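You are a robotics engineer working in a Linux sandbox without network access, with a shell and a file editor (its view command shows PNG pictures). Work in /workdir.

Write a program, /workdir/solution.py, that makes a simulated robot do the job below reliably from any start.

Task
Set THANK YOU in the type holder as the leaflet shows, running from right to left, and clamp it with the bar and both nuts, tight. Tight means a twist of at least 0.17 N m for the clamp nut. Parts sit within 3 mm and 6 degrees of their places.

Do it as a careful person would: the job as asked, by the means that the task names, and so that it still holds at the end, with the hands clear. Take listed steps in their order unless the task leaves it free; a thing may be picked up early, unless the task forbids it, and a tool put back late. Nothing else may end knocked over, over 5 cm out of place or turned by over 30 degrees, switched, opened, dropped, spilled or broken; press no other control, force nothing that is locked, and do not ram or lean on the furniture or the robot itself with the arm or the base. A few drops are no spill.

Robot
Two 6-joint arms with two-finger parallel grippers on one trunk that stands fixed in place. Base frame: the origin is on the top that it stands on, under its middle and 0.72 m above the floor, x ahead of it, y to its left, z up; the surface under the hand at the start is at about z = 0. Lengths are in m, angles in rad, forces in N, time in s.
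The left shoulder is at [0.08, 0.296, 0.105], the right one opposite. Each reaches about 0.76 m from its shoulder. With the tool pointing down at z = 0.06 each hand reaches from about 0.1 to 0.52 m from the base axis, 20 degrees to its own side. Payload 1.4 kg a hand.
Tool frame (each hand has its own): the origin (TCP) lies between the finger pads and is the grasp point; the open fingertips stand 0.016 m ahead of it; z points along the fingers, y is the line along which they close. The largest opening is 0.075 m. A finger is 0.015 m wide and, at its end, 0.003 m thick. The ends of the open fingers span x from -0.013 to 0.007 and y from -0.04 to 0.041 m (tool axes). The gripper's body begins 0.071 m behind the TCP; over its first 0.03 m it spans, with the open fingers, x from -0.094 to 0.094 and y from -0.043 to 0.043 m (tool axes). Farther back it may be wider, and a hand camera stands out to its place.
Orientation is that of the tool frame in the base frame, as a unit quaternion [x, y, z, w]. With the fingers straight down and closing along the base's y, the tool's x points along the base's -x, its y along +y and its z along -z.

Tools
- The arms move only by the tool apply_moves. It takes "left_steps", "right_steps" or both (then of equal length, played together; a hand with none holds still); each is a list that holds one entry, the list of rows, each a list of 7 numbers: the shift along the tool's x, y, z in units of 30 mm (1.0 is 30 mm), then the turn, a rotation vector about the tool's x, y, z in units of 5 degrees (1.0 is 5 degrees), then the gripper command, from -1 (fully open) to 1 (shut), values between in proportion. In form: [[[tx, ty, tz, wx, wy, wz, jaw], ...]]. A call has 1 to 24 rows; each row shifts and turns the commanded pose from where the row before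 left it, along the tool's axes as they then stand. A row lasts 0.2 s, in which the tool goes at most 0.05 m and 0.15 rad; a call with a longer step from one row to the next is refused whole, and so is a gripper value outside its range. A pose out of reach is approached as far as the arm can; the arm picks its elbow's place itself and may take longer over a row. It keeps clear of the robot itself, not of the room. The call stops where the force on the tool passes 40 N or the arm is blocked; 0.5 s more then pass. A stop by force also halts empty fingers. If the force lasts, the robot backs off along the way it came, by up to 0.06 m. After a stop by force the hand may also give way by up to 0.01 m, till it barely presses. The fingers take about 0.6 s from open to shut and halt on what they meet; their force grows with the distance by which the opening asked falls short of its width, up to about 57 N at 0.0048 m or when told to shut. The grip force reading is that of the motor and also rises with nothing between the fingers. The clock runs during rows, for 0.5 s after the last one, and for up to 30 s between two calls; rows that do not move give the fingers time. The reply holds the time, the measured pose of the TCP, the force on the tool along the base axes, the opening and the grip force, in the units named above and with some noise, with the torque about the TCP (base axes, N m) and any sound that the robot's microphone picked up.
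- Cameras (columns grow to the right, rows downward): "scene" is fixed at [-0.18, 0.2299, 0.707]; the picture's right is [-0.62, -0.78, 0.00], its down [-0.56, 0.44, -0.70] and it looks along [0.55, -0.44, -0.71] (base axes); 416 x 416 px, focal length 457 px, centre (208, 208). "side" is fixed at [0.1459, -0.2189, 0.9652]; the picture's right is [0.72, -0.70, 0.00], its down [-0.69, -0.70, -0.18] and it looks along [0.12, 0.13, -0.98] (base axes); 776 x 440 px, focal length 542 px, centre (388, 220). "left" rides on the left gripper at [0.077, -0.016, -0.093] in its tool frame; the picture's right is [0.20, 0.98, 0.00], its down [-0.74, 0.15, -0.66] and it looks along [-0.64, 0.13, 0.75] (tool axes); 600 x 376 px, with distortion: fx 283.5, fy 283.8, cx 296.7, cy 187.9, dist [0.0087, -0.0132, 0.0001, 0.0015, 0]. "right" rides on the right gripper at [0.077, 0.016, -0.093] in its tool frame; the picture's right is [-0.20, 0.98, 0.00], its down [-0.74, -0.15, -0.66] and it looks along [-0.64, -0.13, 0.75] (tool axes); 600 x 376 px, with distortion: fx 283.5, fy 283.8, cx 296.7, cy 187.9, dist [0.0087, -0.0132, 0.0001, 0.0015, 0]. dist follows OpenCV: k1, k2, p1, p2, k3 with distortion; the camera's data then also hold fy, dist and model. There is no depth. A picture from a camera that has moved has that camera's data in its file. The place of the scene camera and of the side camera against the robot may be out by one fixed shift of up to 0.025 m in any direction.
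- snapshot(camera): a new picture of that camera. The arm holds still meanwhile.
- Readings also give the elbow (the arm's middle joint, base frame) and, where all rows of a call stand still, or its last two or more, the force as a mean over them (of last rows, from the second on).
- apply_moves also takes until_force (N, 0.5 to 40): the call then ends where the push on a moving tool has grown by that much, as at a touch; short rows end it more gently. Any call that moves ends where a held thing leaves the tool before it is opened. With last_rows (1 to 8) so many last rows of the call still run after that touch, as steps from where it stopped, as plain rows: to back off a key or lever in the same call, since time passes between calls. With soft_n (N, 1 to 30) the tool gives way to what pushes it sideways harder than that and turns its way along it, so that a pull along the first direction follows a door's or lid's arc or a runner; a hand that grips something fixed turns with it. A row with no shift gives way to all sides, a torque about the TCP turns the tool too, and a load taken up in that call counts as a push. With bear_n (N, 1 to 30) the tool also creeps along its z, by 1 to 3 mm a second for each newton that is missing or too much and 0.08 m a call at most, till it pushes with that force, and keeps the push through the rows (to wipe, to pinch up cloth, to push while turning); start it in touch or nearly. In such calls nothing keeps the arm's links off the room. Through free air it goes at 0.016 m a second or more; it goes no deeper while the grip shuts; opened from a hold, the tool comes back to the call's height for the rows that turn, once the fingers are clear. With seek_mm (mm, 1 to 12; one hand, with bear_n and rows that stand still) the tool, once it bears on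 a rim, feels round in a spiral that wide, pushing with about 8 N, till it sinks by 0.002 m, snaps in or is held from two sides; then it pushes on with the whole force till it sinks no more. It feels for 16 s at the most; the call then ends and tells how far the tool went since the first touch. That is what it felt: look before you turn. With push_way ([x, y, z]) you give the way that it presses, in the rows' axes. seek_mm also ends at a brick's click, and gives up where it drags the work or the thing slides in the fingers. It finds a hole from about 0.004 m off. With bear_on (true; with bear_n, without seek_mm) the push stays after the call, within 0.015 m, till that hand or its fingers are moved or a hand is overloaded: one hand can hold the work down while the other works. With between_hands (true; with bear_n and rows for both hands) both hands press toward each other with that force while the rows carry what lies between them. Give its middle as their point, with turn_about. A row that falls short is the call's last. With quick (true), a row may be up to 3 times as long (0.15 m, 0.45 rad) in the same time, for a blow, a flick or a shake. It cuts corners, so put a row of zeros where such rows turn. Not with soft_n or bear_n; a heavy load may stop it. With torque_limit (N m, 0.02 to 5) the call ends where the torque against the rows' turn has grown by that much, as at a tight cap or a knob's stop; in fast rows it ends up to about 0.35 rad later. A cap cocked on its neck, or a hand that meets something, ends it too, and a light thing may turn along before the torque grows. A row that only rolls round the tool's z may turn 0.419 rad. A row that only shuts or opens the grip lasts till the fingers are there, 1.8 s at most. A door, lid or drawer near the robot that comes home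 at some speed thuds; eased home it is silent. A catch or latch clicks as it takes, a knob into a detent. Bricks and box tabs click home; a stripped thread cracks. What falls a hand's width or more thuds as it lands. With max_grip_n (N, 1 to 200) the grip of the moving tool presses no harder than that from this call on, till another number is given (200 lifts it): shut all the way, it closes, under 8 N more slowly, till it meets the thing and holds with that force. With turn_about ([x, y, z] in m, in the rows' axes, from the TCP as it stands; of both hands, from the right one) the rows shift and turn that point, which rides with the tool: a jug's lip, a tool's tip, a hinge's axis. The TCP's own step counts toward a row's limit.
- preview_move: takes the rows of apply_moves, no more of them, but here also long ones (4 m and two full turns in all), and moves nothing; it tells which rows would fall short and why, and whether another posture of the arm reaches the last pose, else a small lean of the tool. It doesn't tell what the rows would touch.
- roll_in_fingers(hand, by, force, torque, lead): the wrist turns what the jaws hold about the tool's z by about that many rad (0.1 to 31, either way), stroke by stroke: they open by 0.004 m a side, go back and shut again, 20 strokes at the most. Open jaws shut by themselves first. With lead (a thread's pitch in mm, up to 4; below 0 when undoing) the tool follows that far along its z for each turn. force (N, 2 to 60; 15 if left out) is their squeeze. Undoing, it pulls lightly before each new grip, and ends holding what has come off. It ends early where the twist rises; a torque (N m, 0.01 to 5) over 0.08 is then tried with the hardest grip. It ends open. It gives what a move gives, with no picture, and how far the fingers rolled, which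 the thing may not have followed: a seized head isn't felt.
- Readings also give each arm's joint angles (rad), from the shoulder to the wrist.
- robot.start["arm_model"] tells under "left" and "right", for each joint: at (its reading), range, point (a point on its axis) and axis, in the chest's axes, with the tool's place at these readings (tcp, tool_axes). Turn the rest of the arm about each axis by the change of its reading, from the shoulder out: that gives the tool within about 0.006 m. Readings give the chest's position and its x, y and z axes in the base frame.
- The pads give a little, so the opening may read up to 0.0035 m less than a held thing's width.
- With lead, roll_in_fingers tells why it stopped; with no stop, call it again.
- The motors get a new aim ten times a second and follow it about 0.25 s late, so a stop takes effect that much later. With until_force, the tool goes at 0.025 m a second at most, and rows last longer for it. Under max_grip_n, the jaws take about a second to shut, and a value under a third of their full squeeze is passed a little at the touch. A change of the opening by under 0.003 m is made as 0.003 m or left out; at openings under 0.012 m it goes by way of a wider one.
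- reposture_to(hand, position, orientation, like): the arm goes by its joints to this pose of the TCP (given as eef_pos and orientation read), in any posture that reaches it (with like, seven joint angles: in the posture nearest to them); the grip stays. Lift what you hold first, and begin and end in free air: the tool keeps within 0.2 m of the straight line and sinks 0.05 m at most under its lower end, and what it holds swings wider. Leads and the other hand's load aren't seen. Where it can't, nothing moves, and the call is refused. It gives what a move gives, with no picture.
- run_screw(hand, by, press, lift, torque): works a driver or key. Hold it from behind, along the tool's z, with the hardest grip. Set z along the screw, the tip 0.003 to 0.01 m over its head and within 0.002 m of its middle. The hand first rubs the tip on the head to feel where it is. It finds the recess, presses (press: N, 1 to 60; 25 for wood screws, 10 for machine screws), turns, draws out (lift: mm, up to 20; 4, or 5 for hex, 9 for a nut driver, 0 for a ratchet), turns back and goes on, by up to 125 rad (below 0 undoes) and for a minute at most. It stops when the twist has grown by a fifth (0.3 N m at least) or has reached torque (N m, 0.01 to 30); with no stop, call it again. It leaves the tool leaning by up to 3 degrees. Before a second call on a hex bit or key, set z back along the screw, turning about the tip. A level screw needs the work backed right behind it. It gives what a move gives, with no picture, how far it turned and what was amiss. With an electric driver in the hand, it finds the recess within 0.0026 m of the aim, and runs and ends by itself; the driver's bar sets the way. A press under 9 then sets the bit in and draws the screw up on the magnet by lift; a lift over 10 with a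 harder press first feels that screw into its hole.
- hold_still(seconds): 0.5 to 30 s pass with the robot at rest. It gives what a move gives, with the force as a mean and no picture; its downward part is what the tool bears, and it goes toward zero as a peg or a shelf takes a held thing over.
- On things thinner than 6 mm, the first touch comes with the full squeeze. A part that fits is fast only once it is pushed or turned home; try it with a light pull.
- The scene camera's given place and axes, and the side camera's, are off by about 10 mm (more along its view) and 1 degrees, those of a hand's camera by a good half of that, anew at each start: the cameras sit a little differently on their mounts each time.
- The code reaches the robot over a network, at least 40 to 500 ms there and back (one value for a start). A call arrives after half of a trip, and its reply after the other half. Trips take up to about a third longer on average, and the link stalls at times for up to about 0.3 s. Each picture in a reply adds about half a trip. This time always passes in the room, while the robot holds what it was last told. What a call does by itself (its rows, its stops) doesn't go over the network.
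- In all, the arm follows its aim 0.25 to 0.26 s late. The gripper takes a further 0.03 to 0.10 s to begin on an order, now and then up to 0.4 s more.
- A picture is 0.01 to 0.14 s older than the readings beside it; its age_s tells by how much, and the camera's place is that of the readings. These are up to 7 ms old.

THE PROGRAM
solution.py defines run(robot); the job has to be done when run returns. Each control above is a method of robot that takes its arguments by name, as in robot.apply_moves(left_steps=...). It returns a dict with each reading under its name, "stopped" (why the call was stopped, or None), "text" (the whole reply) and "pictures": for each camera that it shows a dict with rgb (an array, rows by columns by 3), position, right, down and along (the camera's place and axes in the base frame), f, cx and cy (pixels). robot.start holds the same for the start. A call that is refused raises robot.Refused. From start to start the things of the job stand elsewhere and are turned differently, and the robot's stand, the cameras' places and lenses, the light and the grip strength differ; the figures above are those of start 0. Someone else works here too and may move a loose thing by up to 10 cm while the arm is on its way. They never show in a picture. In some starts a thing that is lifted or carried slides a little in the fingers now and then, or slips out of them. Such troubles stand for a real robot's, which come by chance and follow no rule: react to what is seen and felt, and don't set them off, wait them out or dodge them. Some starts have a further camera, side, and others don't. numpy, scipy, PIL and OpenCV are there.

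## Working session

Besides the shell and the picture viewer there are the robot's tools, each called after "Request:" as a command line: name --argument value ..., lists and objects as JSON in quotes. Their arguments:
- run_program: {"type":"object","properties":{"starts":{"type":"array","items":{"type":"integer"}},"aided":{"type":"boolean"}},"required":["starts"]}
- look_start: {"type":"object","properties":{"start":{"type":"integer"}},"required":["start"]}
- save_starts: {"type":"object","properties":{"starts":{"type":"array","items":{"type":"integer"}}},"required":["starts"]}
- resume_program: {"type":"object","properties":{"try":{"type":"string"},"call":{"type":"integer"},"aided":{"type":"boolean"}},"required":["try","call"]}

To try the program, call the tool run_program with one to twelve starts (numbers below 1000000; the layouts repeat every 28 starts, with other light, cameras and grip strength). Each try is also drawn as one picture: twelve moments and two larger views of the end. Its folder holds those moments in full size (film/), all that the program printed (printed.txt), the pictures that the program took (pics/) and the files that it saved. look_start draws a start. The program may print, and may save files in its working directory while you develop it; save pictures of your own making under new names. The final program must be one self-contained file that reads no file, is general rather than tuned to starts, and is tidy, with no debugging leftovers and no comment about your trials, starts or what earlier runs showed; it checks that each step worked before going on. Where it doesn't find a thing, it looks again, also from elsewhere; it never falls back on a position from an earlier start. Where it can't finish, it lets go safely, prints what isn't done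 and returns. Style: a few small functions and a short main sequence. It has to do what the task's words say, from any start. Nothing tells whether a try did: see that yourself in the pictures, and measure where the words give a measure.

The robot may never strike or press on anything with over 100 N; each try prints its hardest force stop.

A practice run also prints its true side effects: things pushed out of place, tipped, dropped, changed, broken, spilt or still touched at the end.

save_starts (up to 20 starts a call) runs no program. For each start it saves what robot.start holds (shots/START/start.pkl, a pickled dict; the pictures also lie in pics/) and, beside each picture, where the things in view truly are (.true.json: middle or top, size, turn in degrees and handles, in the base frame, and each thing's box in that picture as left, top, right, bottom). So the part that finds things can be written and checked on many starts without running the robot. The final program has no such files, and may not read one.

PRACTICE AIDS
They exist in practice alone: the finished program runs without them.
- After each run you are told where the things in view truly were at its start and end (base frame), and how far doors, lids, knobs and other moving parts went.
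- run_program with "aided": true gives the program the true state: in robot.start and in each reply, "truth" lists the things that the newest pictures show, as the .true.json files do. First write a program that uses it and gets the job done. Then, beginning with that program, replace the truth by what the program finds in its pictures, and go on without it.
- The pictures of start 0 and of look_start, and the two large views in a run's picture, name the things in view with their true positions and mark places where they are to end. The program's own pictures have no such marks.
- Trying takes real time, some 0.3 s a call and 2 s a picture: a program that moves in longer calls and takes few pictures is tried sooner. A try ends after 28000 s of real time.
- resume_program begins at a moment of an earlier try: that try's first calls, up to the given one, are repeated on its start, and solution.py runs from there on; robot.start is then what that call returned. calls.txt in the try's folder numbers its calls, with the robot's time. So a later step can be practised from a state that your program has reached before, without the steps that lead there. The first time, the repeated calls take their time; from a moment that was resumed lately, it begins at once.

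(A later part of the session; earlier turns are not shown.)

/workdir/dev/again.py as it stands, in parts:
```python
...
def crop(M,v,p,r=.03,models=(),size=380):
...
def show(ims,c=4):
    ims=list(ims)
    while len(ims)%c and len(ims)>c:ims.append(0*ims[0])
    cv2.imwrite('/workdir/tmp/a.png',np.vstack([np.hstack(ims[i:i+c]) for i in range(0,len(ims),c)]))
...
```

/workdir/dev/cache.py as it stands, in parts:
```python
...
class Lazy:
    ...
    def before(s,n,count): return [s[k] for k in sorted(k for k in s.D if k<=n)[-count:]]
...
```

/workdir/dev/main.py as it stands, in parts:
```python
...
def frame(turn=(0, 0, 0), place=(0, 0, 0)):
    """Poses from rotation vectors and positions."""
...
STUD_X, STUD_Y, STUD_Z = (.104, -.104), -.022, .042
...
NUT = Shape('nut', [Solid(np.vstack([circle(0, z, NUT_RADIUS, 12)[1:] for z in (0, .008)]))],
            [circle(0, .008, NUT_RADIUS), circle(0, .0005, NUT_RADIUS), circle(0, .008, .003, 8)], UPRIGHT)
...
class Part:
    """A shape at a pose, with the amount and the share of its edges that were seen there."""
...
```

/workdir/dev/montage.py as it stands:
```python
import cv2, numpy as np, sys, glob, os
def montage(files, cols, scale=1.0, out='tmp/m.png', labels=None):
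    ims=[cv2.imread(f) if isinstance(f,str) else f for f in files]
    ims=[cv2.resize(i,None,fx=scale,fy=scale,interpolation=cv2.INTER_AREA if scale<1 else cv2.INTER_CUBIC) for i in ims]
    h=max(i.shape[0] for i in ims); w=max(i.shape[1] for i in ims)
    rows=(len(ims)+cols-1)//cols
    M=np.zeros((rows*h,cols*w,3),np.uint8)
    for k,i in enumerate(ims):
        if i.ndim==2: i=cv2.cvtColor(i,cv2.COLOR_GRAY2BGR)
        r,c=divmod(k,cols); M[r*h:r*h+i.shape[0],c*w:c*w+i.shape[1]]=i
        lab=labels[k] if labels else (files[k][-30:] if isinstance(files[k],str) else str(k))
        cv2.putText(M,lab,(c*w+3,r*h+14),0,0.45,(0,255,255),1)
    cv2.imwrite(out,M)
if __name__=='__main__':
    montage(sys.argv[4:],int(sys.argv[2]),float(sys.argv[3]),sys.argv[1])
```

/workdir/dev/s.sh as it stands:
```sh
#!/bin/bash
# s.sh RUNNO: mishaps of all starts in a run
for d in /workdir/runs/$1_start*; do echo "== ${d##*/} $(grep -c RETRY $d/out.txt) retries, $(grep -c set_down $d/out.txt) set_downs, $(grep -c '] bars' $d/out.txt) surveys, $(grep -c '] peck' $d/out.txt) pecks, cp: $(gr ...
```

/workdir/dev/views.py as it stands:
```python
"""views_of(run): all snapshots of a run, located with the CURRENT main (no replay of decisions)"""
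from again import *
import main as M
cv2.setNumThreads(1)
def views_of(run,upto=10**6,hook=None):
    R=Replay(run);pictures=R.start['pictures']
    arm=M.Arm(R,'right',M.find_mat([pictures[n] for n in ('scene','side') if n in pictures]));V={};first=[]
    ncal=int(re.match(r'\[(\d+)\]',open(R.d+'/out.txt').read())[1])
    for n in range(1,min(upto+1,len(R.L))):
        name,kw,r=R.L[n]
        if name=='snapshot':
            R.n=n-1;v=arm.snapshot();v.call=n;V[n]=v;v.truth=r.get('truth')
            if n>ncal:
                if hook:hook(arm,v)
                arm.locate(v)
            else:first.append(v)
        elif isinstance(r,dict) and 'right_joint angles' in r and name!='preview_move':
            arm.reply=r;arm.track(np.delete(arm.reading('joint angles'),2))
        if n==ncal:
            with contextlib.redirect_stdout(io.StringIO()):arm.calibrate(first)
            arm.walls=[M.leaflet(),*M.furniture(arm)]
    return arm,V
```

Request:
run_program --starts '[144,153,147,157,162,163,145,148]'

```text
start 144: the simulator could not run this start; take another

start 153: the program ran to its end; ended at 2907 s after 1331 calls; force stops 0; side effects: none; picture: runs/039_start153/film.png
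truly, at the start (base frame, m): type holder middle [0.311, -0.184, 0.025], turned -45.0 degrees; blank spacer middle [0.096, -0.095, 0.01], turned -124.0 degrees; letter t type middle [0.493, -0.314, 0.02], turned -104.0 degrees; letter h type middle [0.203, -0.051, 0.02], turned -45.0 degrees; letter a type middle [0.424, -0.322, 0.02], turned 60.0 degrees; letter n type middle [0.475, -0.256, 0.02], turned -51.0 degrees; letter k type middle [0.168, -0.016, 0.02], turned -45.0 degrees; blank spacer middle [0.21, 0.027, 0.018], turned -45.0 degrees; letter y type middle [0.424, -0.391, 0.02], turned 15.0 degrees; letter o type middle [0.17, -0.118, 0.02], turned 118.0 degrees; letter u type middle [0.244, -0.017, 0.02], turned -158.0 degrees; blank spacer middle [0.537, -0.348, 0.01], turned 131.0 degrees; clamp bar middle [0.376, -0.101, 0.021], turned -62.0 degrees; clamp nut middle [0.327, 0.045, 0.011], turned -73.0 degrees; clamp nut middle [0.554, -0.179, 0.01], turned -141.0 degrees; foil type project board middle [0.343, -0.152, 0.009], turned -45.0 degrees
truly, at the end (base frame, m): type holder middle [0.312, -0.185, 0.025], turned -45.0 degrees; blank spacer middle [0.358, -0.235, 0.03], turned -45.0 degrees; letter t type middle [0.35, -0.227, 0.032], turned -45.0 degrees; letter h type middle [0.341, -0.217, 0.032], turned -45.0 degrees; letter a type middle [0.33, -0.206, 0.032], turned -45.0 degrees; letter n type middle [0.319, -0.196, 0.032], turned -45.0 degrees; letter k type middle [0.309, -0.185, 0.032], turned -45.0 degrees; blank spacer middle [0.3, -0.177, 0.03], turned -45.0 degrees; letter y type middle [0.292, -0.168, 0.032], turned -45.0 degrees; letter o type middle [0.281, -0.158, 0.032], turned -45.0 degrees; letter u type middle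 [0.271, -0.147, 0.032], turned -45.0 degrees; blank spacer middle [0.262, -0.138, 0.03], turned -45.0 degrees; clamp bar middle [0.296, -0.2, 0.036], turned -45.0 degrees; clamp nut middle [0.223, -0.126, 0.038], turned -88.0 degrees; clamp nut middle [0.369, -0.274, 0.038], turned -78.0 degrees; foil type project board middle [0.343, -0.152, 0.009], turned -45.0 degrees
real 3419 cpu 562 | [1331] THANK YOU is set and clamped.

start 147: the program ran to its end; ended at 2727 s after 1298 calls; force stops 0; side effects: none; picture: runs/039_start147/film.png
truly, at the start (base frame, m): type holder middle [0.311, -0.113, 0.025], turned -45.0 degrees; blank spacer middle [0.101, -0.121, 0.01], turned -80.0 degrees; letter t type middle [0.512, -0.29, 0.02], turned 174.0 degrees; letter h type middle [0.203, 0.019, 0.02], turned -45.0 degrees; letter a type middle [0.401, -0.263, 0.02], turned -45.0 degrees; letter n type middle [0.451, -0.151, 0.02], turned -25.0 degrees; letter k type middle [0.168, 0.055, 0.02], turned -45.0 degrees; blank spacer middle [0.21, 0.097, 0.018], turned -45.0 degrees; letter y type middle [0.461, -0.322, 0.02], turned 92.0 degrees; letter o type middle [0.161, -0.023, 0.02], turned -45.0 degrees; letter u type middle [0.265, 0.048, 0.02], turned 44.0 degrees; blank spacer middle [0.433, -0.214, 0.018], turned 15.0 degrees; clamp bar middle [0.396, -0.028, 0.024], turned -45.0 degrees; clamp nut middle [0.312, 0.148, 0.004], turned -36.0 degrees; clamp nut middle [0.503, -0.087, 0.012], turned -99.0 degrees; foil type project board middle [0.343, -0.081, 0.009], turned -45.0 degrees
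truly, at the end (base frame, m): type holder middle [0.311, -0.114, 0.025], turned -45.0 degrees; blank spacer middle [0.3, -0.106, 0.03], turned -45.0 degrees; letter t type middle [0.35, -0.156, 0.032], turned -45.0 degrees; letter h type middle [0.34, -0.146, 0.032], turned -45.0 degrees; letter a type middle [0.33, -0.136, 0.032], turned -45.0 degrees; letter n type middle [0.319, -0.125, 0.032], turned -45.0 degrees; letter k type middle [0.308, -0.115, 0.032], turned -45.0 degrees; blank spacer middle [0.262, -0.068, 0.03], turned -45.0 degrees; letter y type middle [0.292, -0.097, 0.032], turned -45.0 degrees; letter o type middle [0.281, -0.087, 0.032], turned -45.0 degrees; letter u type middle [0.27, -0.076, 0.032], turned -45.0 degrees; blank spacer middle [0.358, -0.164, 0.03], turned -45.0 degrees; clamp bar middle [0.295, -0.129, 0.036], turned -45.0 degrees; clamp nut middle [0.219, -0.055, 0.046], turned -95.0 degrees; clamp nut middle [0.369, -0.203, 0.038], turned -109.0 degrees; foil type project board middle [0.343, -0.082, 0.009], turned -45.0 degrees
real 3053 cpu 560 | [1298] Stopped, as the nut is not found. Not done: the left nut.

start 157: the program ran to its end; ended at 2931 s after 1414 calls; force stops 0; side effects: none; picture: runs/039_start157/film.png
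truly, at the start (base frame, m): type holder middle [0.295, -0.095, 0.025], turned -45.0 degrees; blank spacer middle [0.109, 0.03, 0.018], turned -45.0 degrees; letter t type middle [0.573, -0.242, 0.012], turned 97.0 degrees; letter h type middle [0.187, 0.037, 0.02], turned -45.0 degrees; letter a type middle [0.389, -0.226, 0.02], turned 52.0 degrees; letter n type middle [0.48, -0.197, 0.02], turned -25.0 degrees; letter k type middle [0.152, 0.073, 0.02], turned -45.0 degrees; blank spacer middle [0.194, 0.115, 0.018], turned -45.0 degrees; letter y type middle [0.421, -0.28, 0.02], turned -45.0 degrees; letter o type middle [0.148, -0.031, 0.02], turned -155.0 degrees; letter u type middle [0.276, 0.047, 0.02], turned 47.0 degrees; blank spacer middle [0.54, -0.203, 0.018], turned -112.0 degrees; clamp bar middle [0.418, 0.057, 0.006], turned -47.0 degrees; clamp nut middle [0.263, 0.131, 0.012], turned -45.0 degrees; clamp nut middle [0.521, -0.126, 0.012], turned -45.0 degrees; foil type project board middle [0.327, -0.063, 0.009], turned -45.0 degrees
truly, at the end (base frame, m): type holder middle [0.295, -0.095, 0.025], turned -45.0 degrees; blank spacer middle [0.284, -0.088, 0.03], turned -45.0 degrees; letter t type middle [0.334, -0.138, 0.032], turned -45.0 degrees; letter h type middle [0.324, -0.128, 0.032], turned -45.0 degrees; letter a type middle [0.314, -0.117, 0.032], turned -45.0 degrees; letter n type middle [0.303, -0.106, 0.032], turned -45.0 degrees; letter k type middle [0.293, -0.096, 0.032], turned -45.0 degrees; blank spacer middle [0.246, -0.049, 0.03], turned -45.0 degrees; letter y type middle [0.276, -0.079, 0.032], turned -45.0 degrees; letter o type middle [0.265, -0.068, 0.032], turned -45.0 degrees; letter u type middle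 [0.254, -0.058, 0.032], turned -45.0 degrees; blank spacer middle [0.342, -0.146, 0.03], turned -45.0 degrees; clamp bar middle [0.279, -0.111, 0.036], turned 135.0 degrees; clamp nut middle [0.206, -0.037, 0.038], turned 38.0 degrees; clamp nut middle [0.353, -0.184, 0.038], turned -53.0 degrees; foil type project board middle [0.327, -0.063, 0.009], turned -45.0 degrees
real 3385 cpu 453 | [1414] THANK YOU is set and clamped.

start 162: the program ran to its end; ended at 2621 s after 1244 calls; force stops 0; side effects: none; picture: runs/039_start162/film.png
truly, at the start (base frame, m): type holder middle [0.311, -0.113, 0.025], turned -45.0 degrees; blank spacer middle [0.095, -0.021, 0.015], turned -62.0 degrees; letter t type middle [0.479, -0.256, 0.02], turned -45.0 degrees; letter h type middle [0.208, -0.013, 0.02], turned 127.0 degrees; letter a type middle [0.401, -0.263, 0.02], turned -45.0 degrees; letter n type middle [0.463, -0.218, 0.02], turned -131.0 degrees; letter k type middle [0.168, 0.055, 0.02], turned -45.0 degrees; blank spacer middle [0.21, 0.097, 0.018], turned -45.0 degrees; letter y type middle [0.437, -0.328, 0.02], turned 171.0 degrees; letter o type middle [0.161, -0.023, 0.02], turned -45.0 degrees; letter u type middle [0.246, 0.062, 0.02], turned -45.0 degrees; blank spacer middle [0.509, -0.281, 0.018], turned -153.0 degrees; clamp bar middle [0.404, 0.002, 0.02], turned -57.0 degrees; clamp nut middle [0.279, 0.112, 0.012], turned -45.0 degrees; clamp nut middle [0.592, -0.133, 0.004], turned 134.0 degrees; foil type project board middle [0.343, -0.081, 0.009], turned -45.0 degrees
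truly, at the end (base frame, m): type holder middle [0.311, -0.114, 0.025], turned -45.0 degrees; blank spacer middle [0.358, -0.164, 0.03], turned -45.0 degrees; letter t type middle [0.35, -0.156, 0.032], turned -45.0 degrees; letter h type middle [0.34, -0.146, 0.032], turned -45.0 degrees; letter a type middle [0.33, -0.135, 0.032], turned -45.0 degrees; letter n type middle [0.319, -0.124, 0.032], turned -45.0 degrees; letter k type middle [0.308, -0.114, 0.032], turned -45.0 degrees; blank spacer middle [0.3, -0.106, 0.03], turned -45.0 degrees; letter y type middle [0.292, -0.097, 0.032], turned -45.0 degrees; letter o type middle [0.281, -0.087, 0.032], turned -45.0 degrees; letter u type middle [0.27, -0.076, 0.032], turned -45.0 degrees; blank spacer middle [0.262, -0.067, 0.03], turned -45.0 degrees; clamp bar middle [0.295, -0.129, 0.036], turned 135.0 degrees; clamp nut middle [0.369, -0.203, 0.038], turned -21.0 degrees; clamp nut middle [0.222, -0.055, 0.038], turned 127.0 degrees; foil type project board middle [0.343, -0.082, 0.009], turned -45.0 degrees
real 2903 cpu 347 | [1244] THANK YOU is set and clamped.

start 163: the program ran to its end; ended at 3963 s after 1805 calls; force stops 0; side effects: none; picture: runs/039_start163/film.png
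truly, at the start (base frame, m): type holder middle [0.311, -0.113, 0.025], turned -45.0 degrees; blank spacer middle [0.147, -0.078, 0.014], turned 161.0 degrees; letter t type middle [0.479, -0.256, 0.02], turned -45.0 degrees; letter h type middle [0.203, 0.019, 0.02], turned -45.0 degrees; letter a type middle [0.408, -0.235, 0.02], turned -148.0 degrees; letter n type middle [0.48, -0.206, 0.02], turned 173.0 degrees; letter k type middle [0.168, 0.055, 0.02], turned -45.0 degrees; blank spacer middle [0.21, 0.097, 0.018], turned -45.0 degrees; letter y type middle [0.43, -0.311, 0.02], turned -160.0 degrees; letter o type middle [0.161, -0.023, 0.02], turned -45.0 degrees; letter u type middle [0.283, 0.029, 0.02], turned 46.0 degrees; blank spacer middle [0.504, -0.274, 0.018], turned -46.0 degrees; clamp bar middle [0.396, -0.028, 0.024], turned -45.0 degrees; clamp nut middle [0.305, 0.161, 0.004], turned 132.0 degrees; clamp nut middle [0.564, -0.099, 0.004], turned -103.0 degrees; foil type project board middle [0.343, -0.081, 0.009], turned -45.0 degrees
truly, at the end (base frame, m): type holder middle [0.311, -0.113, 0.025], turned -45.0 degrees; blank spacer middle [0.358, -0.163, 0.03], turned -45.0 degrees; letter t type middle [0.35, -0.155, 0.032], turned -45.0 degrees; letter h type middle [0.34, -0.145, 0.032], turned -45.0 degrees; letter a type middle [0.329, -0.134, 0.032], turned -45.0 degrees; letter n type middle [0.318, -0.123, 0.032], turned -45.0 degrees; letter k type middle [0.308, -0.113, 0.032], turned -45.0 degrees; blank spacer middle [0.261, -0.067, 0.03], turned -45.0 degrees; letter y type middle [0.291, -0.096, 0.032], turned -45.0 degrees; letter o type middle [0.281, -0.086, 0.032], turned -45.0 degrees; letter u type middle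 [0.27, -0.075, 0.032], turned -45.0 degrees; blank spacer middle [0.3, -0.105, 0.03], turned -45.0 degrees; clamp bar middle [0.295, -0.128, 0.036], turned -45.0 degrees; clamp nut middle [0.375, -0.049, 0.012], turned -168.0 degrees; clamp nut middle [0.366, -0.184, 0.038], turned 49.0 degrees; foil type project board middle [0.343, -0.081, 0.009], turned -45.0 degrees
real 4880 cpu 639 | [1805] Stopped, as the nut does not go on its stud. Not done: the right nut, the left nut.

start 145: the program ran to its end; ended at 2938 s after 1338 calls; force stops 0; side effects: none; picture: runs/039_start145/film.png
truly, at the start (base frame, m): type holder middle [0.311, -0.113, 0.025], turned -45.0 degrees; blank spacer middle [0.116, -0.121, 0.01], turned 152.0 degrees; letter t type middle [0.555, -0.271, 0.007], turned 135.0 degrees; letter h type middle [0.203, 0.019, 0.02], turned -45.0 degrees; letter a type middle [0.383, -0.269, 0.02], turned -44.0 degrees; letter n type middle [0.515, -0.149, 0.02], turned 127.0 degrees; letter k type middle [0.168, 0.055, 0.02], turned -45.0 degrees; blank spacer middle [0.244, 0.237, 0.01], turned 114.0 degrees; letter y type middle [0.414, -0.287, 0.02], turned 177.0 degrees; letter o type middle [0.185, -0.029, 0.02], turned 54.0 degrees; letter u type middle [0.267, 0.054, 0.02], turned -3.0 degrees; blank spacer middle [0.498, -0.268, 0.018], turned 12.0 degrees; clamp bar middle [0.417, -0.026, 0.023], turned -22.0 degrees; clamp nut middle [0.327, 0.134, 0.004], turned -108.0 degrees; clamp nut middle [0.53, -0.097, 0.012], turned 92.0 degrees; foil type project board middle [0.343, -0.081, 0.009], turned -45.0 degrees
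truly, at the end (base frame, m): type holder middle [0.311, -0.113, 0.025], turned -45.0 degrees; blank spacer middle [0.358, -0.164, 0.03], turned -45.0 degrees; letter t type middle [0.35, -0.156, 0.032], turned -45.0 degrees; letter h type middle [0.34, -0.146, 0.032], turned -45.0 degrees; letter a type middle [0.33, -0.135, 0.032], turned -45.0 degrees; letter n type middle [0.319, -0.124, 0.032], turned -45.0 degrees; letter k type middle [0.308, -0.114, 0.032], turned -45.0 degrees; blank spacer middle [0.262, -0.067, 0.03], turned -45.0 degrees; letter y type middle [0.292, -0.097, 0.032], turned -45.0 degrees; letter o type middle [0.281, -0.087, 0.032], turned -45.0 degrees; letter u type middle [0.27, -0.076, 0.032], turned -45.0 degrees; blank spacer middle [0.3, -0.105, 0.03], turned -45.0 degrees; clamp bar middle [0.295, -0.129, 0.036], turned -45.0 degrees; clamp nut middle [0.223, -0.055, 0.038], turned 132.0 degrees; clamp nut middle [0.369, -0.203, 0.038], turned 84.0 degrees; foil type project board middle [0.343, -0.081, 0.009], turned -45.0 degrees
real 3198 cpu 414 | [1338] THANK YOU is set and clamped.

start 148: the program ran to its end; ended at 2159 s after 1044 calls; force stops 0; side effects: none; picture: runs/039_start148/film.png
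truly, at the start (base frame, m): type holder middle [0.311, -0.113, 0.025], turned -45.0 degrees; blank spacer middle [0.101, -0.129, 0.01], turned -128.0 degrees; letter t type middle [0.506, -0.257, 0.02], turned 37.0 degrees; letter h type middle [0.203, 0.019, 0.02], turned -45.0 degrees; letter a type middle [0.39, -0.287, 0.02], turned -30.0 degrees; letter n type middle [0.491, -0.192, 0.02], turned 166.0 degrees; letter k type middle [0.168, 0.055, 0.02], turned -45.0 degrees; blank spacer middle [0.278, 0.205, 0.01], turned 7.0 degrees; letter y type middle [0.437, -0.299, 0.02], turned -45.0 degrees; letter o type middle [0.18, -0.026, 0.02], turned -18.0 degrees; letter u type middle [0.271, 0.047, 0.02], turned 64.0 degrees; blank spacer middle [0.478, -0.325, 0.018], turned -173.0 degrees; clamp bar middle [0.439, 0.002, 0.014], turned -52.0 degrees; clamp nut middle [0.279, 0.112, 0.012], turned -45.0 degrees; clamp nut middle [0.535, -0.174, 0.012], turned 77.0 degrees; foil type project board middle [0.343, -0.081, 0.009], turned -45.0 degrees
truly, at the end (base frame, m): type holder middle [0.311, -0.114, 0.025], turned -45.0 degrees; blank spacer middle [0.358, -0.164, 0.03], turned -45.0 degrees; letter t type middle [0.35, -0.156, 0.032], turned -45.0 degrees; letter h type middle [0.34, -0.146, 0.032], turned -45.0 degrees; letter a type middle [0.329, -0.135, 0.032], turned -45.0 degrees; letter n type middle [0.318, -0.125, 0.032], turned -45.0 degrees; letter k type middle [0.308, -0.114, 0.032], turned -45.0 degrees; blank spacer middle [0.262, -0.067, 0.03], turned -45.0 degrees; letter y type middle [0.291, -0.097, 0.032], turned -45.0 degrees; letter o type middle [0.281, -0.087, 0.032], turned -45.0 degrees; letter u type middle [0.27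, -0.076, 0.032], turned -45.0 degrees; blank spacer middle [0.3, -0.106, 0.03], turned -45.0 degrees; clamp bar middle [0.296, -0.129, 0.036], turned 135.0 degrees; clamp nut middle [0.369, -0.203, 0.038], turned -53.0 degrees; clamp nut middle [0.222, -0.055, 0.038], turned 164.0 degrees; foil type project board middle [0.343, -0.081, 0.009], turned -45.0 degrees
real 2443 cpu 165 | [1044] THANK YOU is set and clamped.
```

```bash
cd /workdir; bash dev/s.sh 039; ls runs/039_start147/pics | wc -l
```

```text
== 039_start145 0 retries, 7 set_downs, 2 surveys, 3 pecks, cp: 72 116 236 283 324 407 452 537 580 620 741 844 906 1128 
[1338] THANK YOU is set and clamped.
== 039_start147 1 retries, 1 set_downs, 1 surveys, 3 pecks, cp: 68 122 168 211 254 303 346 389 434 475 516 563 618 789 
[865] clamp: the nut is not on its stud
[876] clamp: the nut is not on its stud
[1298] Stopped, as the nut is not found. Not done: the left nut.
== 039_start148 0 retries, 2 set_downs, 1 surveys, 3 pecks, cp: 65 109 149 193 232 270 315 361 404 445 488 576 677 864 
[607] lay_bar: the bar is not in the hand
[1044] THANK YOU is set and clamped.
== 039_start153 0 retries, 2 set_downs, 3 surveys, 3 pecks, cp: 67 110 237 282 332 375 418 464 511 554 599 647 791 999 
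[1084] clamp: the nut is not where it was
[1331] THANK YOU is set and clamped.
== 039_start157 2 retries, 5 set_downs, 2 surveys, 12 pecks, cp: 69 116 288 330 375 421 485 625 667 711 754 872 1009 1231 
[538] seat_type: the spacer does not sit in the slot
[1414] THANK YOU is set and clamped.
== 039_start162 0 retries, 4 set_downs, 1 surveys, 3 pecks, cp: 67 161 204 245 388 431 475 526 572 616 664 711 771 941 
[269] seat_type: stopped in row 14 (right hand): the held thing left the tool; the commanded pose is now the measured one
[956] clamp: the nut is not where it was
[1244] THANK YOU is set and clamped.
== 039_start163 0 retries, 11 set_downs, 1 surveys, 63 pecks, cp: 68 113 158 199 241 284 326 416 459 505 545 591 659 
[739] clamp: the nut is not on its stud
[750] clamp: the nut is not on its stud
[1043] clamp: the nut does not go on its stud
[1221] clamp: the nut does not go on its stud
[1361] clamp: the nut does not go on its stud
[1503] clamp: the nut does not go on its stud
[1674] clamp: the nut does not go on its stud
[1790] clamp: the nut does not go on its stud
[1805] Stopped, as the nut does not go on its stud. Not done: the right nut, the left nut.
628
```

```bash
cd /workdir; awk -F'[][]' '$2>=900' runs/039_start147/out.txt | grep -v miss | cut -c1-170 | tail -90
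```

```text
[1298] Stopped, as the nut is not found. Not done: the left nut.
```

```bash
cd /workdir; awk -F'[][]' '$2>=789' runs/039_start147/out.txt | cut -c1-170 | head -70; echo; awk -F'[][]' '$2>=659 && $2<1050' runs/039_start163/out.txt | grep -v miss | cut -c1-170 | head -90
```

```text
[789] CHECKPOINT 13 call 789 t 1695.3
[801] examine True nut nut [-184.91  184.96    4.21] 0 55 0.68 3
[801] plan nut 6 7.1 way 0 2 1.5 tool z [-0.    0.34 -0.94] [-0.   -2.1  20.28]
[805] sight nut [ 0.1   0.48 -0.04  0.23  0.06 -0.  ] 17 0.64 0.82
[806]   miss [ 0.42 -1.15 -3.35 -0.31 -0.14 -0.26]
[807]   miss [ 0.1  -0.04  1.08  0.03 -0.08 -0.15]
[808] sight nut [ 0.06  0.08 -0.04  0.18 -0.01 -0.  ] 17 0.65 0.85
[809]   miss [ 0.02  0.33  3.05  0.01 -0.07 -0.12]
[810]   miss [-0.    0.58  3.34  0.07 -0.08 -0.1 ]
[811]   miss [-0.99  0.98  1.94  0.24 -0.03  0.  ]
[812]   miss [-0.54  0.06  0.36  0.08 -0.11  0.37]
[815] grasp 0 24.4 22.599999999999998
[816] hold nut [ 0.54  0.02  0.    0.06 -0.1  -0.02] 16 16 0.68 0.0226 
[819] set_down 0 [ 0. 90.  8.] [0. 0. 1.] [-0.    0.34 -0.94]
[820] hold nut [-0.12  0.1   0.01 -0.06 -0.33  0.02] 18 19 0.73 0.0226 
[821]   miss [ 0.27  0.02  0.27 -0.12  0.19  0.13]
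[838] examine True nut nut [-0.5  89.49 11.7 ] 0 67 0.75 3
[838] plan nut 0 1.0 way 0 2 1.0 tool z [ 0.  0. -1.] [ 0.52  1.93 19.  ]
[842] sight nut [-0.22 -0.04  0.1   0.04  0.04  0.  ] 25 0.78 0.78
[843]   miss [-1.17  0.4  -0.08  0.03 -0.25  0.33]
[844] sight nut [ 0.   -0.03  0.15  0.06 -0.05 -0.  ] 24 0.77 0.76
[845]   miss [-1.5   0.18 -1.88 -0.21  0.03  0.03]
[846]   miss [ 2.11  1.39  3.41 -0.06 -0.65 -0.2 ]
[847]   miss [ 0.12 -2.43 -1.66 -0.79 -0.01 -0.21]
[848]   miss [-0.12  2.48  2.05  0.27  0.15 -0.19]
[849]   miss [-0.4  -0.66 -1.71 -0.36  0.23 -0.11]
[850]   miss [-0.41 -1.28 -0.83 -0.53  0.25  0.  ]
[853] grasp 0 24.4 22.2
[854] hold nut [-1.68 -0.15 -0.04  0.04 -0.24  0.  ] 19 21 0.8 0.0222 
[859] hold nut [-0.19 -0.04 -0.03 -0.01 -0.4  -0.  ] 15 18 0.71 0.0222 
[860]   miss [ 1.29  0.7  -0.19  0.39 -0.29 -0.08]
[861]   miss [ 0.14 -0.19  0.01  0.36  0.22  1.03]
[863] hold nut [ 0.03  0.08 -0.02 -0.05 -0.33 -0.  ] 16 17 0.71 0.0222 
[863] peck [-0.62 -1.15 -1.51  0.24  0.09  1.13]
[865] nut [-103.94  -22.77   35.68] 0.4
[865] clamp: the nut is not on its stud
[876] nut [-103.82  -22.67   34.55] 0.36
[876] clamp: the nut is not on its stud
[887] examine False nut spacer [-105.57  -23.88   39.81] 180 8 0.4 3
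[1298] Stopped, as the nut is not found. Not done: the left nut.

[659] inspect bar [-0.27 -0.06 -0.02  0.83  0.01 -0.12] 349 0.76
[659] CHECKPOINT 12 call 659 t 1393.7
[669] examine True nut nut [169.   188.82   3.99] 0 59 0.71 3
[669] plan nut 6 7.3 way 0 2 1.8 tool z [-0.    0.35 -0.94] [-0.   -2.1  20.28]
[672] sight nut [ 1.19 -0.15 -0.07 -0.1   0.02  0.  ] 22 0.73 0.66
[674] sight nut [-1.05  0.6   0.12  0.26 -0.02 -0.  ] 19 0.68 0.85
[683] grasp 0 24.4 22.3
[684] hold nut [-1.28 -0.04 -0.01 -0.   -0.25  0.  ] 17 17 0.71 0.0223 
[687] set_down 0 [ 0.   88.63 12.17] [0.   0.34 0.94] [ 0.  0. -1.]
[688] hold nut [-0.08 -0.07 -0.01 -0.13 -0.09  0.05] 13 13 0.63 0.0223 
[707] examine True nut nut [ 1.2  89.42 11.77] 0 71 0.76 3
[707] plan nut 0 0.9 way 0 2 0.9 tool z [ 0.  0. -1.] [ 1.93  0.52 19.  ]
[711] sight nut [ 0.01 -0.09 -0.05 -0.02  0.08 -0.  ] 29 0.85 0.68
[713] sight nut [ 0.02 -0.04  0.13 -0.02  0.06 -0.  ] 25 0.79 0.62
[720] grasp 0 24.4 22.3
[721] hold nut [-0.45 -0.13 -0.02 -0.11 -0.17  0.  ] 18 19 0.78 0.0223 
[727] hold nut [-0.12 -0.07  0.   -0.09 -0.06  0.  ] 12 12 0.63 0.0223 
[733] hold nut [ 0.16 -0.01 -0.01  0.02 -0.12  0.  ] 15 15 0.71 0.0223 
[733] peck [-1.36 -0.4  -1.1   0.25  0.66  0.81]
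[735] nut [103.75 -22.44  36.48] 0.51
[739] nut [103.91 -22.44  39.17] 0.42
[739] clamp: the nut is not on its stud
[750] nut [102.86 -22.52  38.04] 0.3
[750] clamp: the nut is not on its stud
[760] examine False nut spacer [103.75 -29.44  39.76] 1 7 0.39 3
[827] examine True nut nut [-198.09  189.76    4.09] 0 84 0.78 4
[838] examine True nut nut [-197.68  189.69    4.53] 0 54 0.69 3
[838] examine True None spacer [-187.54  165.55   16.02] 120 24 0.51 3
[838] plan nut 6 7.0 way 0 2 1.5 tool z [-0.09  0.33 -0.94] [ 1.06 -3.96 20.28]
[842] sight nut [-0.51  0.13  0.01  0.09 -0.01  0.  ] 12 0.75 0.79
[847] sight nut [-0.07  0.02 -0.01  0.11 -0.11 -0.  ] 12 0.75 0.83
[857] grasp 0 24.4 22.3
[858] hold nut [ 0.82  0.15  0.01 -0.01 -0.02  0.  ] 12 12 0.63 0.0223 
[861] set_down 0 [ 0.   88.63 12.17] [0.   0.34 0.94] [-0.09 -0.01 -1.  ]
[862] hold nut [-0.01  0.09  0.    0.03 -0.14 -0.01] 12 12 0.63 0.0223 
[880] examine True nut nut [ 1.01 90.71 11.6 ] 0 67 0.74 3
[880] plan nut 0 1.1 way 0 2 1.1 tool z [-0. -0. -1.] [-1.93 -0.52 19.  ]
[884] sight nut [ 0.02  0.03 -0.    0.04 -0.12 -0.  ] 25 0.79 0.65
[886] sight nut [-0.04  0.05  0.05  0.08 -0.17 -0.  ] 25 0.78 0.57
[896] grasp 0 24.4 22.5
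[897] hold nut [-0.6  -0.16 -0.01  0.06 -0.22 -0.  ] 18 20 0.76 0.0225 
[902] hold nut [ 0.12  0.05 -0.01 -0.05 -0.   -0.  ] 16 16 0.73 0.0225 
[914] hold nut [-0.06 -0.05  0.   -0.01 -0.05 -0.  ] 14 14 0.67 0.0225 
[914] peck [ 0.29  1.54  7.41  0.72  0.43 -2.66]
[916] hold nut [ 0.01  0.01 -0.   -0.02 -0.03 -0.  ] 13 13 0.65 0.0225 
[931] hold nut [-0.02 -0.03 -0.01 -0.05 -0.05 -0.  ] 13 13 0.64 0.0225 
[931] peck [-0.48  1.82  7.44  0.79 -0.52 -0.92]
[933] hold nut [-0.03  0.03 -0.   -0.    0.02 -0.  ] 14 14 0.68 0.0225 
[944] hold nut [-0.01 -0.03 -0.01  0.01 -0.04  0.  ] 13 13 0.65 0.0225 
[944] peck [ 0.68  1.24  7.42  0.21 -0.31  0.23]
[946] hold nut [-0.03  0.   -0.01  0.05 -0.07  0.  ] 12 12 0.63 0.0225 
[958] hold nut [ 0.06 -0.03 -0.01  0.02 -0.09  0.  ] 11 13 0.62 0.0225 
[958] peck [ 0.02  1.04  7.74  0.85 -0.89  0.05]
[960] hold nut [-0.1   0.   -0.   -0.04 -0.   -0.  ] 12 13 0.63 0.0225 
[972] hold nut [ 0.04 -0.01 -0.01  0.01 -0.06  0.  ] 13 13 0.64 0.0225 
[972] peck [-0.15  2.09  7.6   1.09 -0.71 -0.57]
[974] hold nut [ 0.04 -0.01 -0.01  0.04  0.05  0.  ] 14 14 0.67 0.0225 
[985] hold nut [ 0.   -0.01 -0.01  0.03  0.1   0.  ] 12 12 0.63 0.0225 
[985] peck [ 0.16  0.5   7.63  0.66 -0.64 -1.91]
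[987] hold nut [-0.1  -0.04  0.   -0.    0.03 -0.  ] 13 13 0.63 0.0225 
[999] hold nut [ 0.01  0.03  0.01 -0.02 -0.01 -0.  ] 12 12 0.63 0.0225 
[999] peck [ 0.76  1.49  7.51  1.4  -0.39  1.14]
[1001] hold nut [-0.02  0.04  0.01 -0.03  0.05 -0.  ] 13 13 0.65 0.0225 
[1016] hold nut [ 0.07  0.02 -0.01  0.    0.1  -0.  ] 14 15 0.68 0.0225 
[1016] peck [-0.63  1.86  7.61  0.94 -0.21 -1.84]
[1018] hold nut [ 0.   -0.02 -0.    0.04  0.03  0.  ] 12 12 0.62 0.0225 
[1029] hold nut [-0.07 -0.08 -0.   -0.03  0.11 -0.  ] 11 11 0.6 0.0225 
[1029] peck [ 0.61  0.47  7.37  0.39 -0.79 -2.88]
[1031] hold nut [ 0.08  0.04 -0.   -0.01  0.01 -0.  ] 15 15 0.7 0.0225 
[1043] hold nut [-0.    0.02 -0.01  0.02  0.    0.  ] 14 14 0.66 0.0225 
[1043] peck [ 0.35  1.93  7.48  1.55 -0.16 -0.08]
[1043] clamp: the nut does not go on its stud
[1047] set_down 0 [ 0. 90.  8.] [0. 0. 1.] [-0. -0. -1.]
[1048] hold nut [-0.12  0.03 -0.01  0.08 -0.26  0.  ] 14 15 0.68 0.0225 
```

```bash
cd /workdir/dev; cat cache.py; cat pic.py; (OMP_NUM_THREADS=1 timeout 550 python3 cache.py 039_start147 > ../tmp/c147.txt 2>&1 &) ; OMP_NUM_THREADS=1 timeout 550 python3 cache.py 039_start163; cat ../tmp/c147.txt
```

```text
"""cached(run) -> (arm, Lazy {call: view}); python3 cache.py RUN... builds the caches"""
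from views import *
import pickle,os
def build(run):
    arm,V=views_of(run)
    pickle.dump((arm.walls,{n:(v.pose,getattr(v,'support',0),v.joints,v.lag,v.width,v.mount) for n,v in V.items()}),open(f'/workdir/tmp/views_{run}.pkl','wb'))
class Lazy:
    def __init__(s,run):
        s.R=Replay(run);s.walls,s.D=pickle.load(open(f'/workdir/tmp/views_{run}.pkl','rb'));s.out=open(s.R.d+'/out.txt').read()
    def __getitem__(s,n):
        v=M.View(s.R.reply(n)['pictures']['right']);v.call=n
        v.pose,v.support,v.joints,v.lag,v.width,v.mount=s.D[n];return v
    def before(s,n,count): return [s[k] for k in sorted(k for k in s.D if k<=n)[-count:]]
    def calls(s,word): return sorted({int(n) for n in re.findall(r'\[(\d+)\] '+word,s.out)})
if __name__=='__main__':
    for r in sys.argv[1:]: build(r)
import sys
from replay import *
from montage import montage
def pic(run,n,box=(130,90,430,376),scale=2):
    R=Replay(run);im=R.reply(n)['pictures']['right']['rgb'][...,::-1]
    im=cv2.resize(im[box[1]:box[3],box[0]:box[2]],None,fx=scale,fy=scale,interpolation=cv2.INTER_CUBIC)
    im=(255*(im/255)**.7).astype(np.uint8);cv2.putText(im,f'{run[-2:]}:{n}',(5,20),0,.7,(0,255,255),2);return im
if __name__=='__main__':
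    ims=[];box=(130,90,430,376);scale=1.7
    for a in sys.argv[1:]:
        if a=='full':box=(0,0,600,376);scale=1.25;continue
        if a=='zoom':box=(200,150,380,330);scale=2.8;continue
        if '_' in a:run=a;continue
        ims.append(pic(run,int(a),box,scale))
    c=2 if box[0]==0 else 3
    while len(ims)%c and len(ims)>c:ims.append(0*ims[0])
    cv2.imwrite('/workdir/tmp/a.png',np.vstack([np.hstack(ims[i:i+c]) for i in range(0,len(ims),c)]))
```

```bash
cd /workdir/dev; sleep 20; cat > d1.py <<'E'
from again import *
from cache import Lazy
import main as M
from main import *
ims=[]
for run,x,ns,z in (('039_start147',-.104,[865,870,873,876],.0415),('039_start163',.104,[735,739,747,750],.041)):
    L=Lazy(run)
    for n in ns:
        v=L.before(n,1)[0]
        ims.append(crop(M,v,np.array([x,STUD_Y,.044]),.035,[Part(NUT,frame(place=[x,STUD_Y,z]))]))
show(ims)
E
OMP_NUM_THREADS=1 python3 d1.py; ls ../tmp/views_039*
```

```text
../tmp/views_039_start147.pkl
../tmp/views_039_start163.pkl
```

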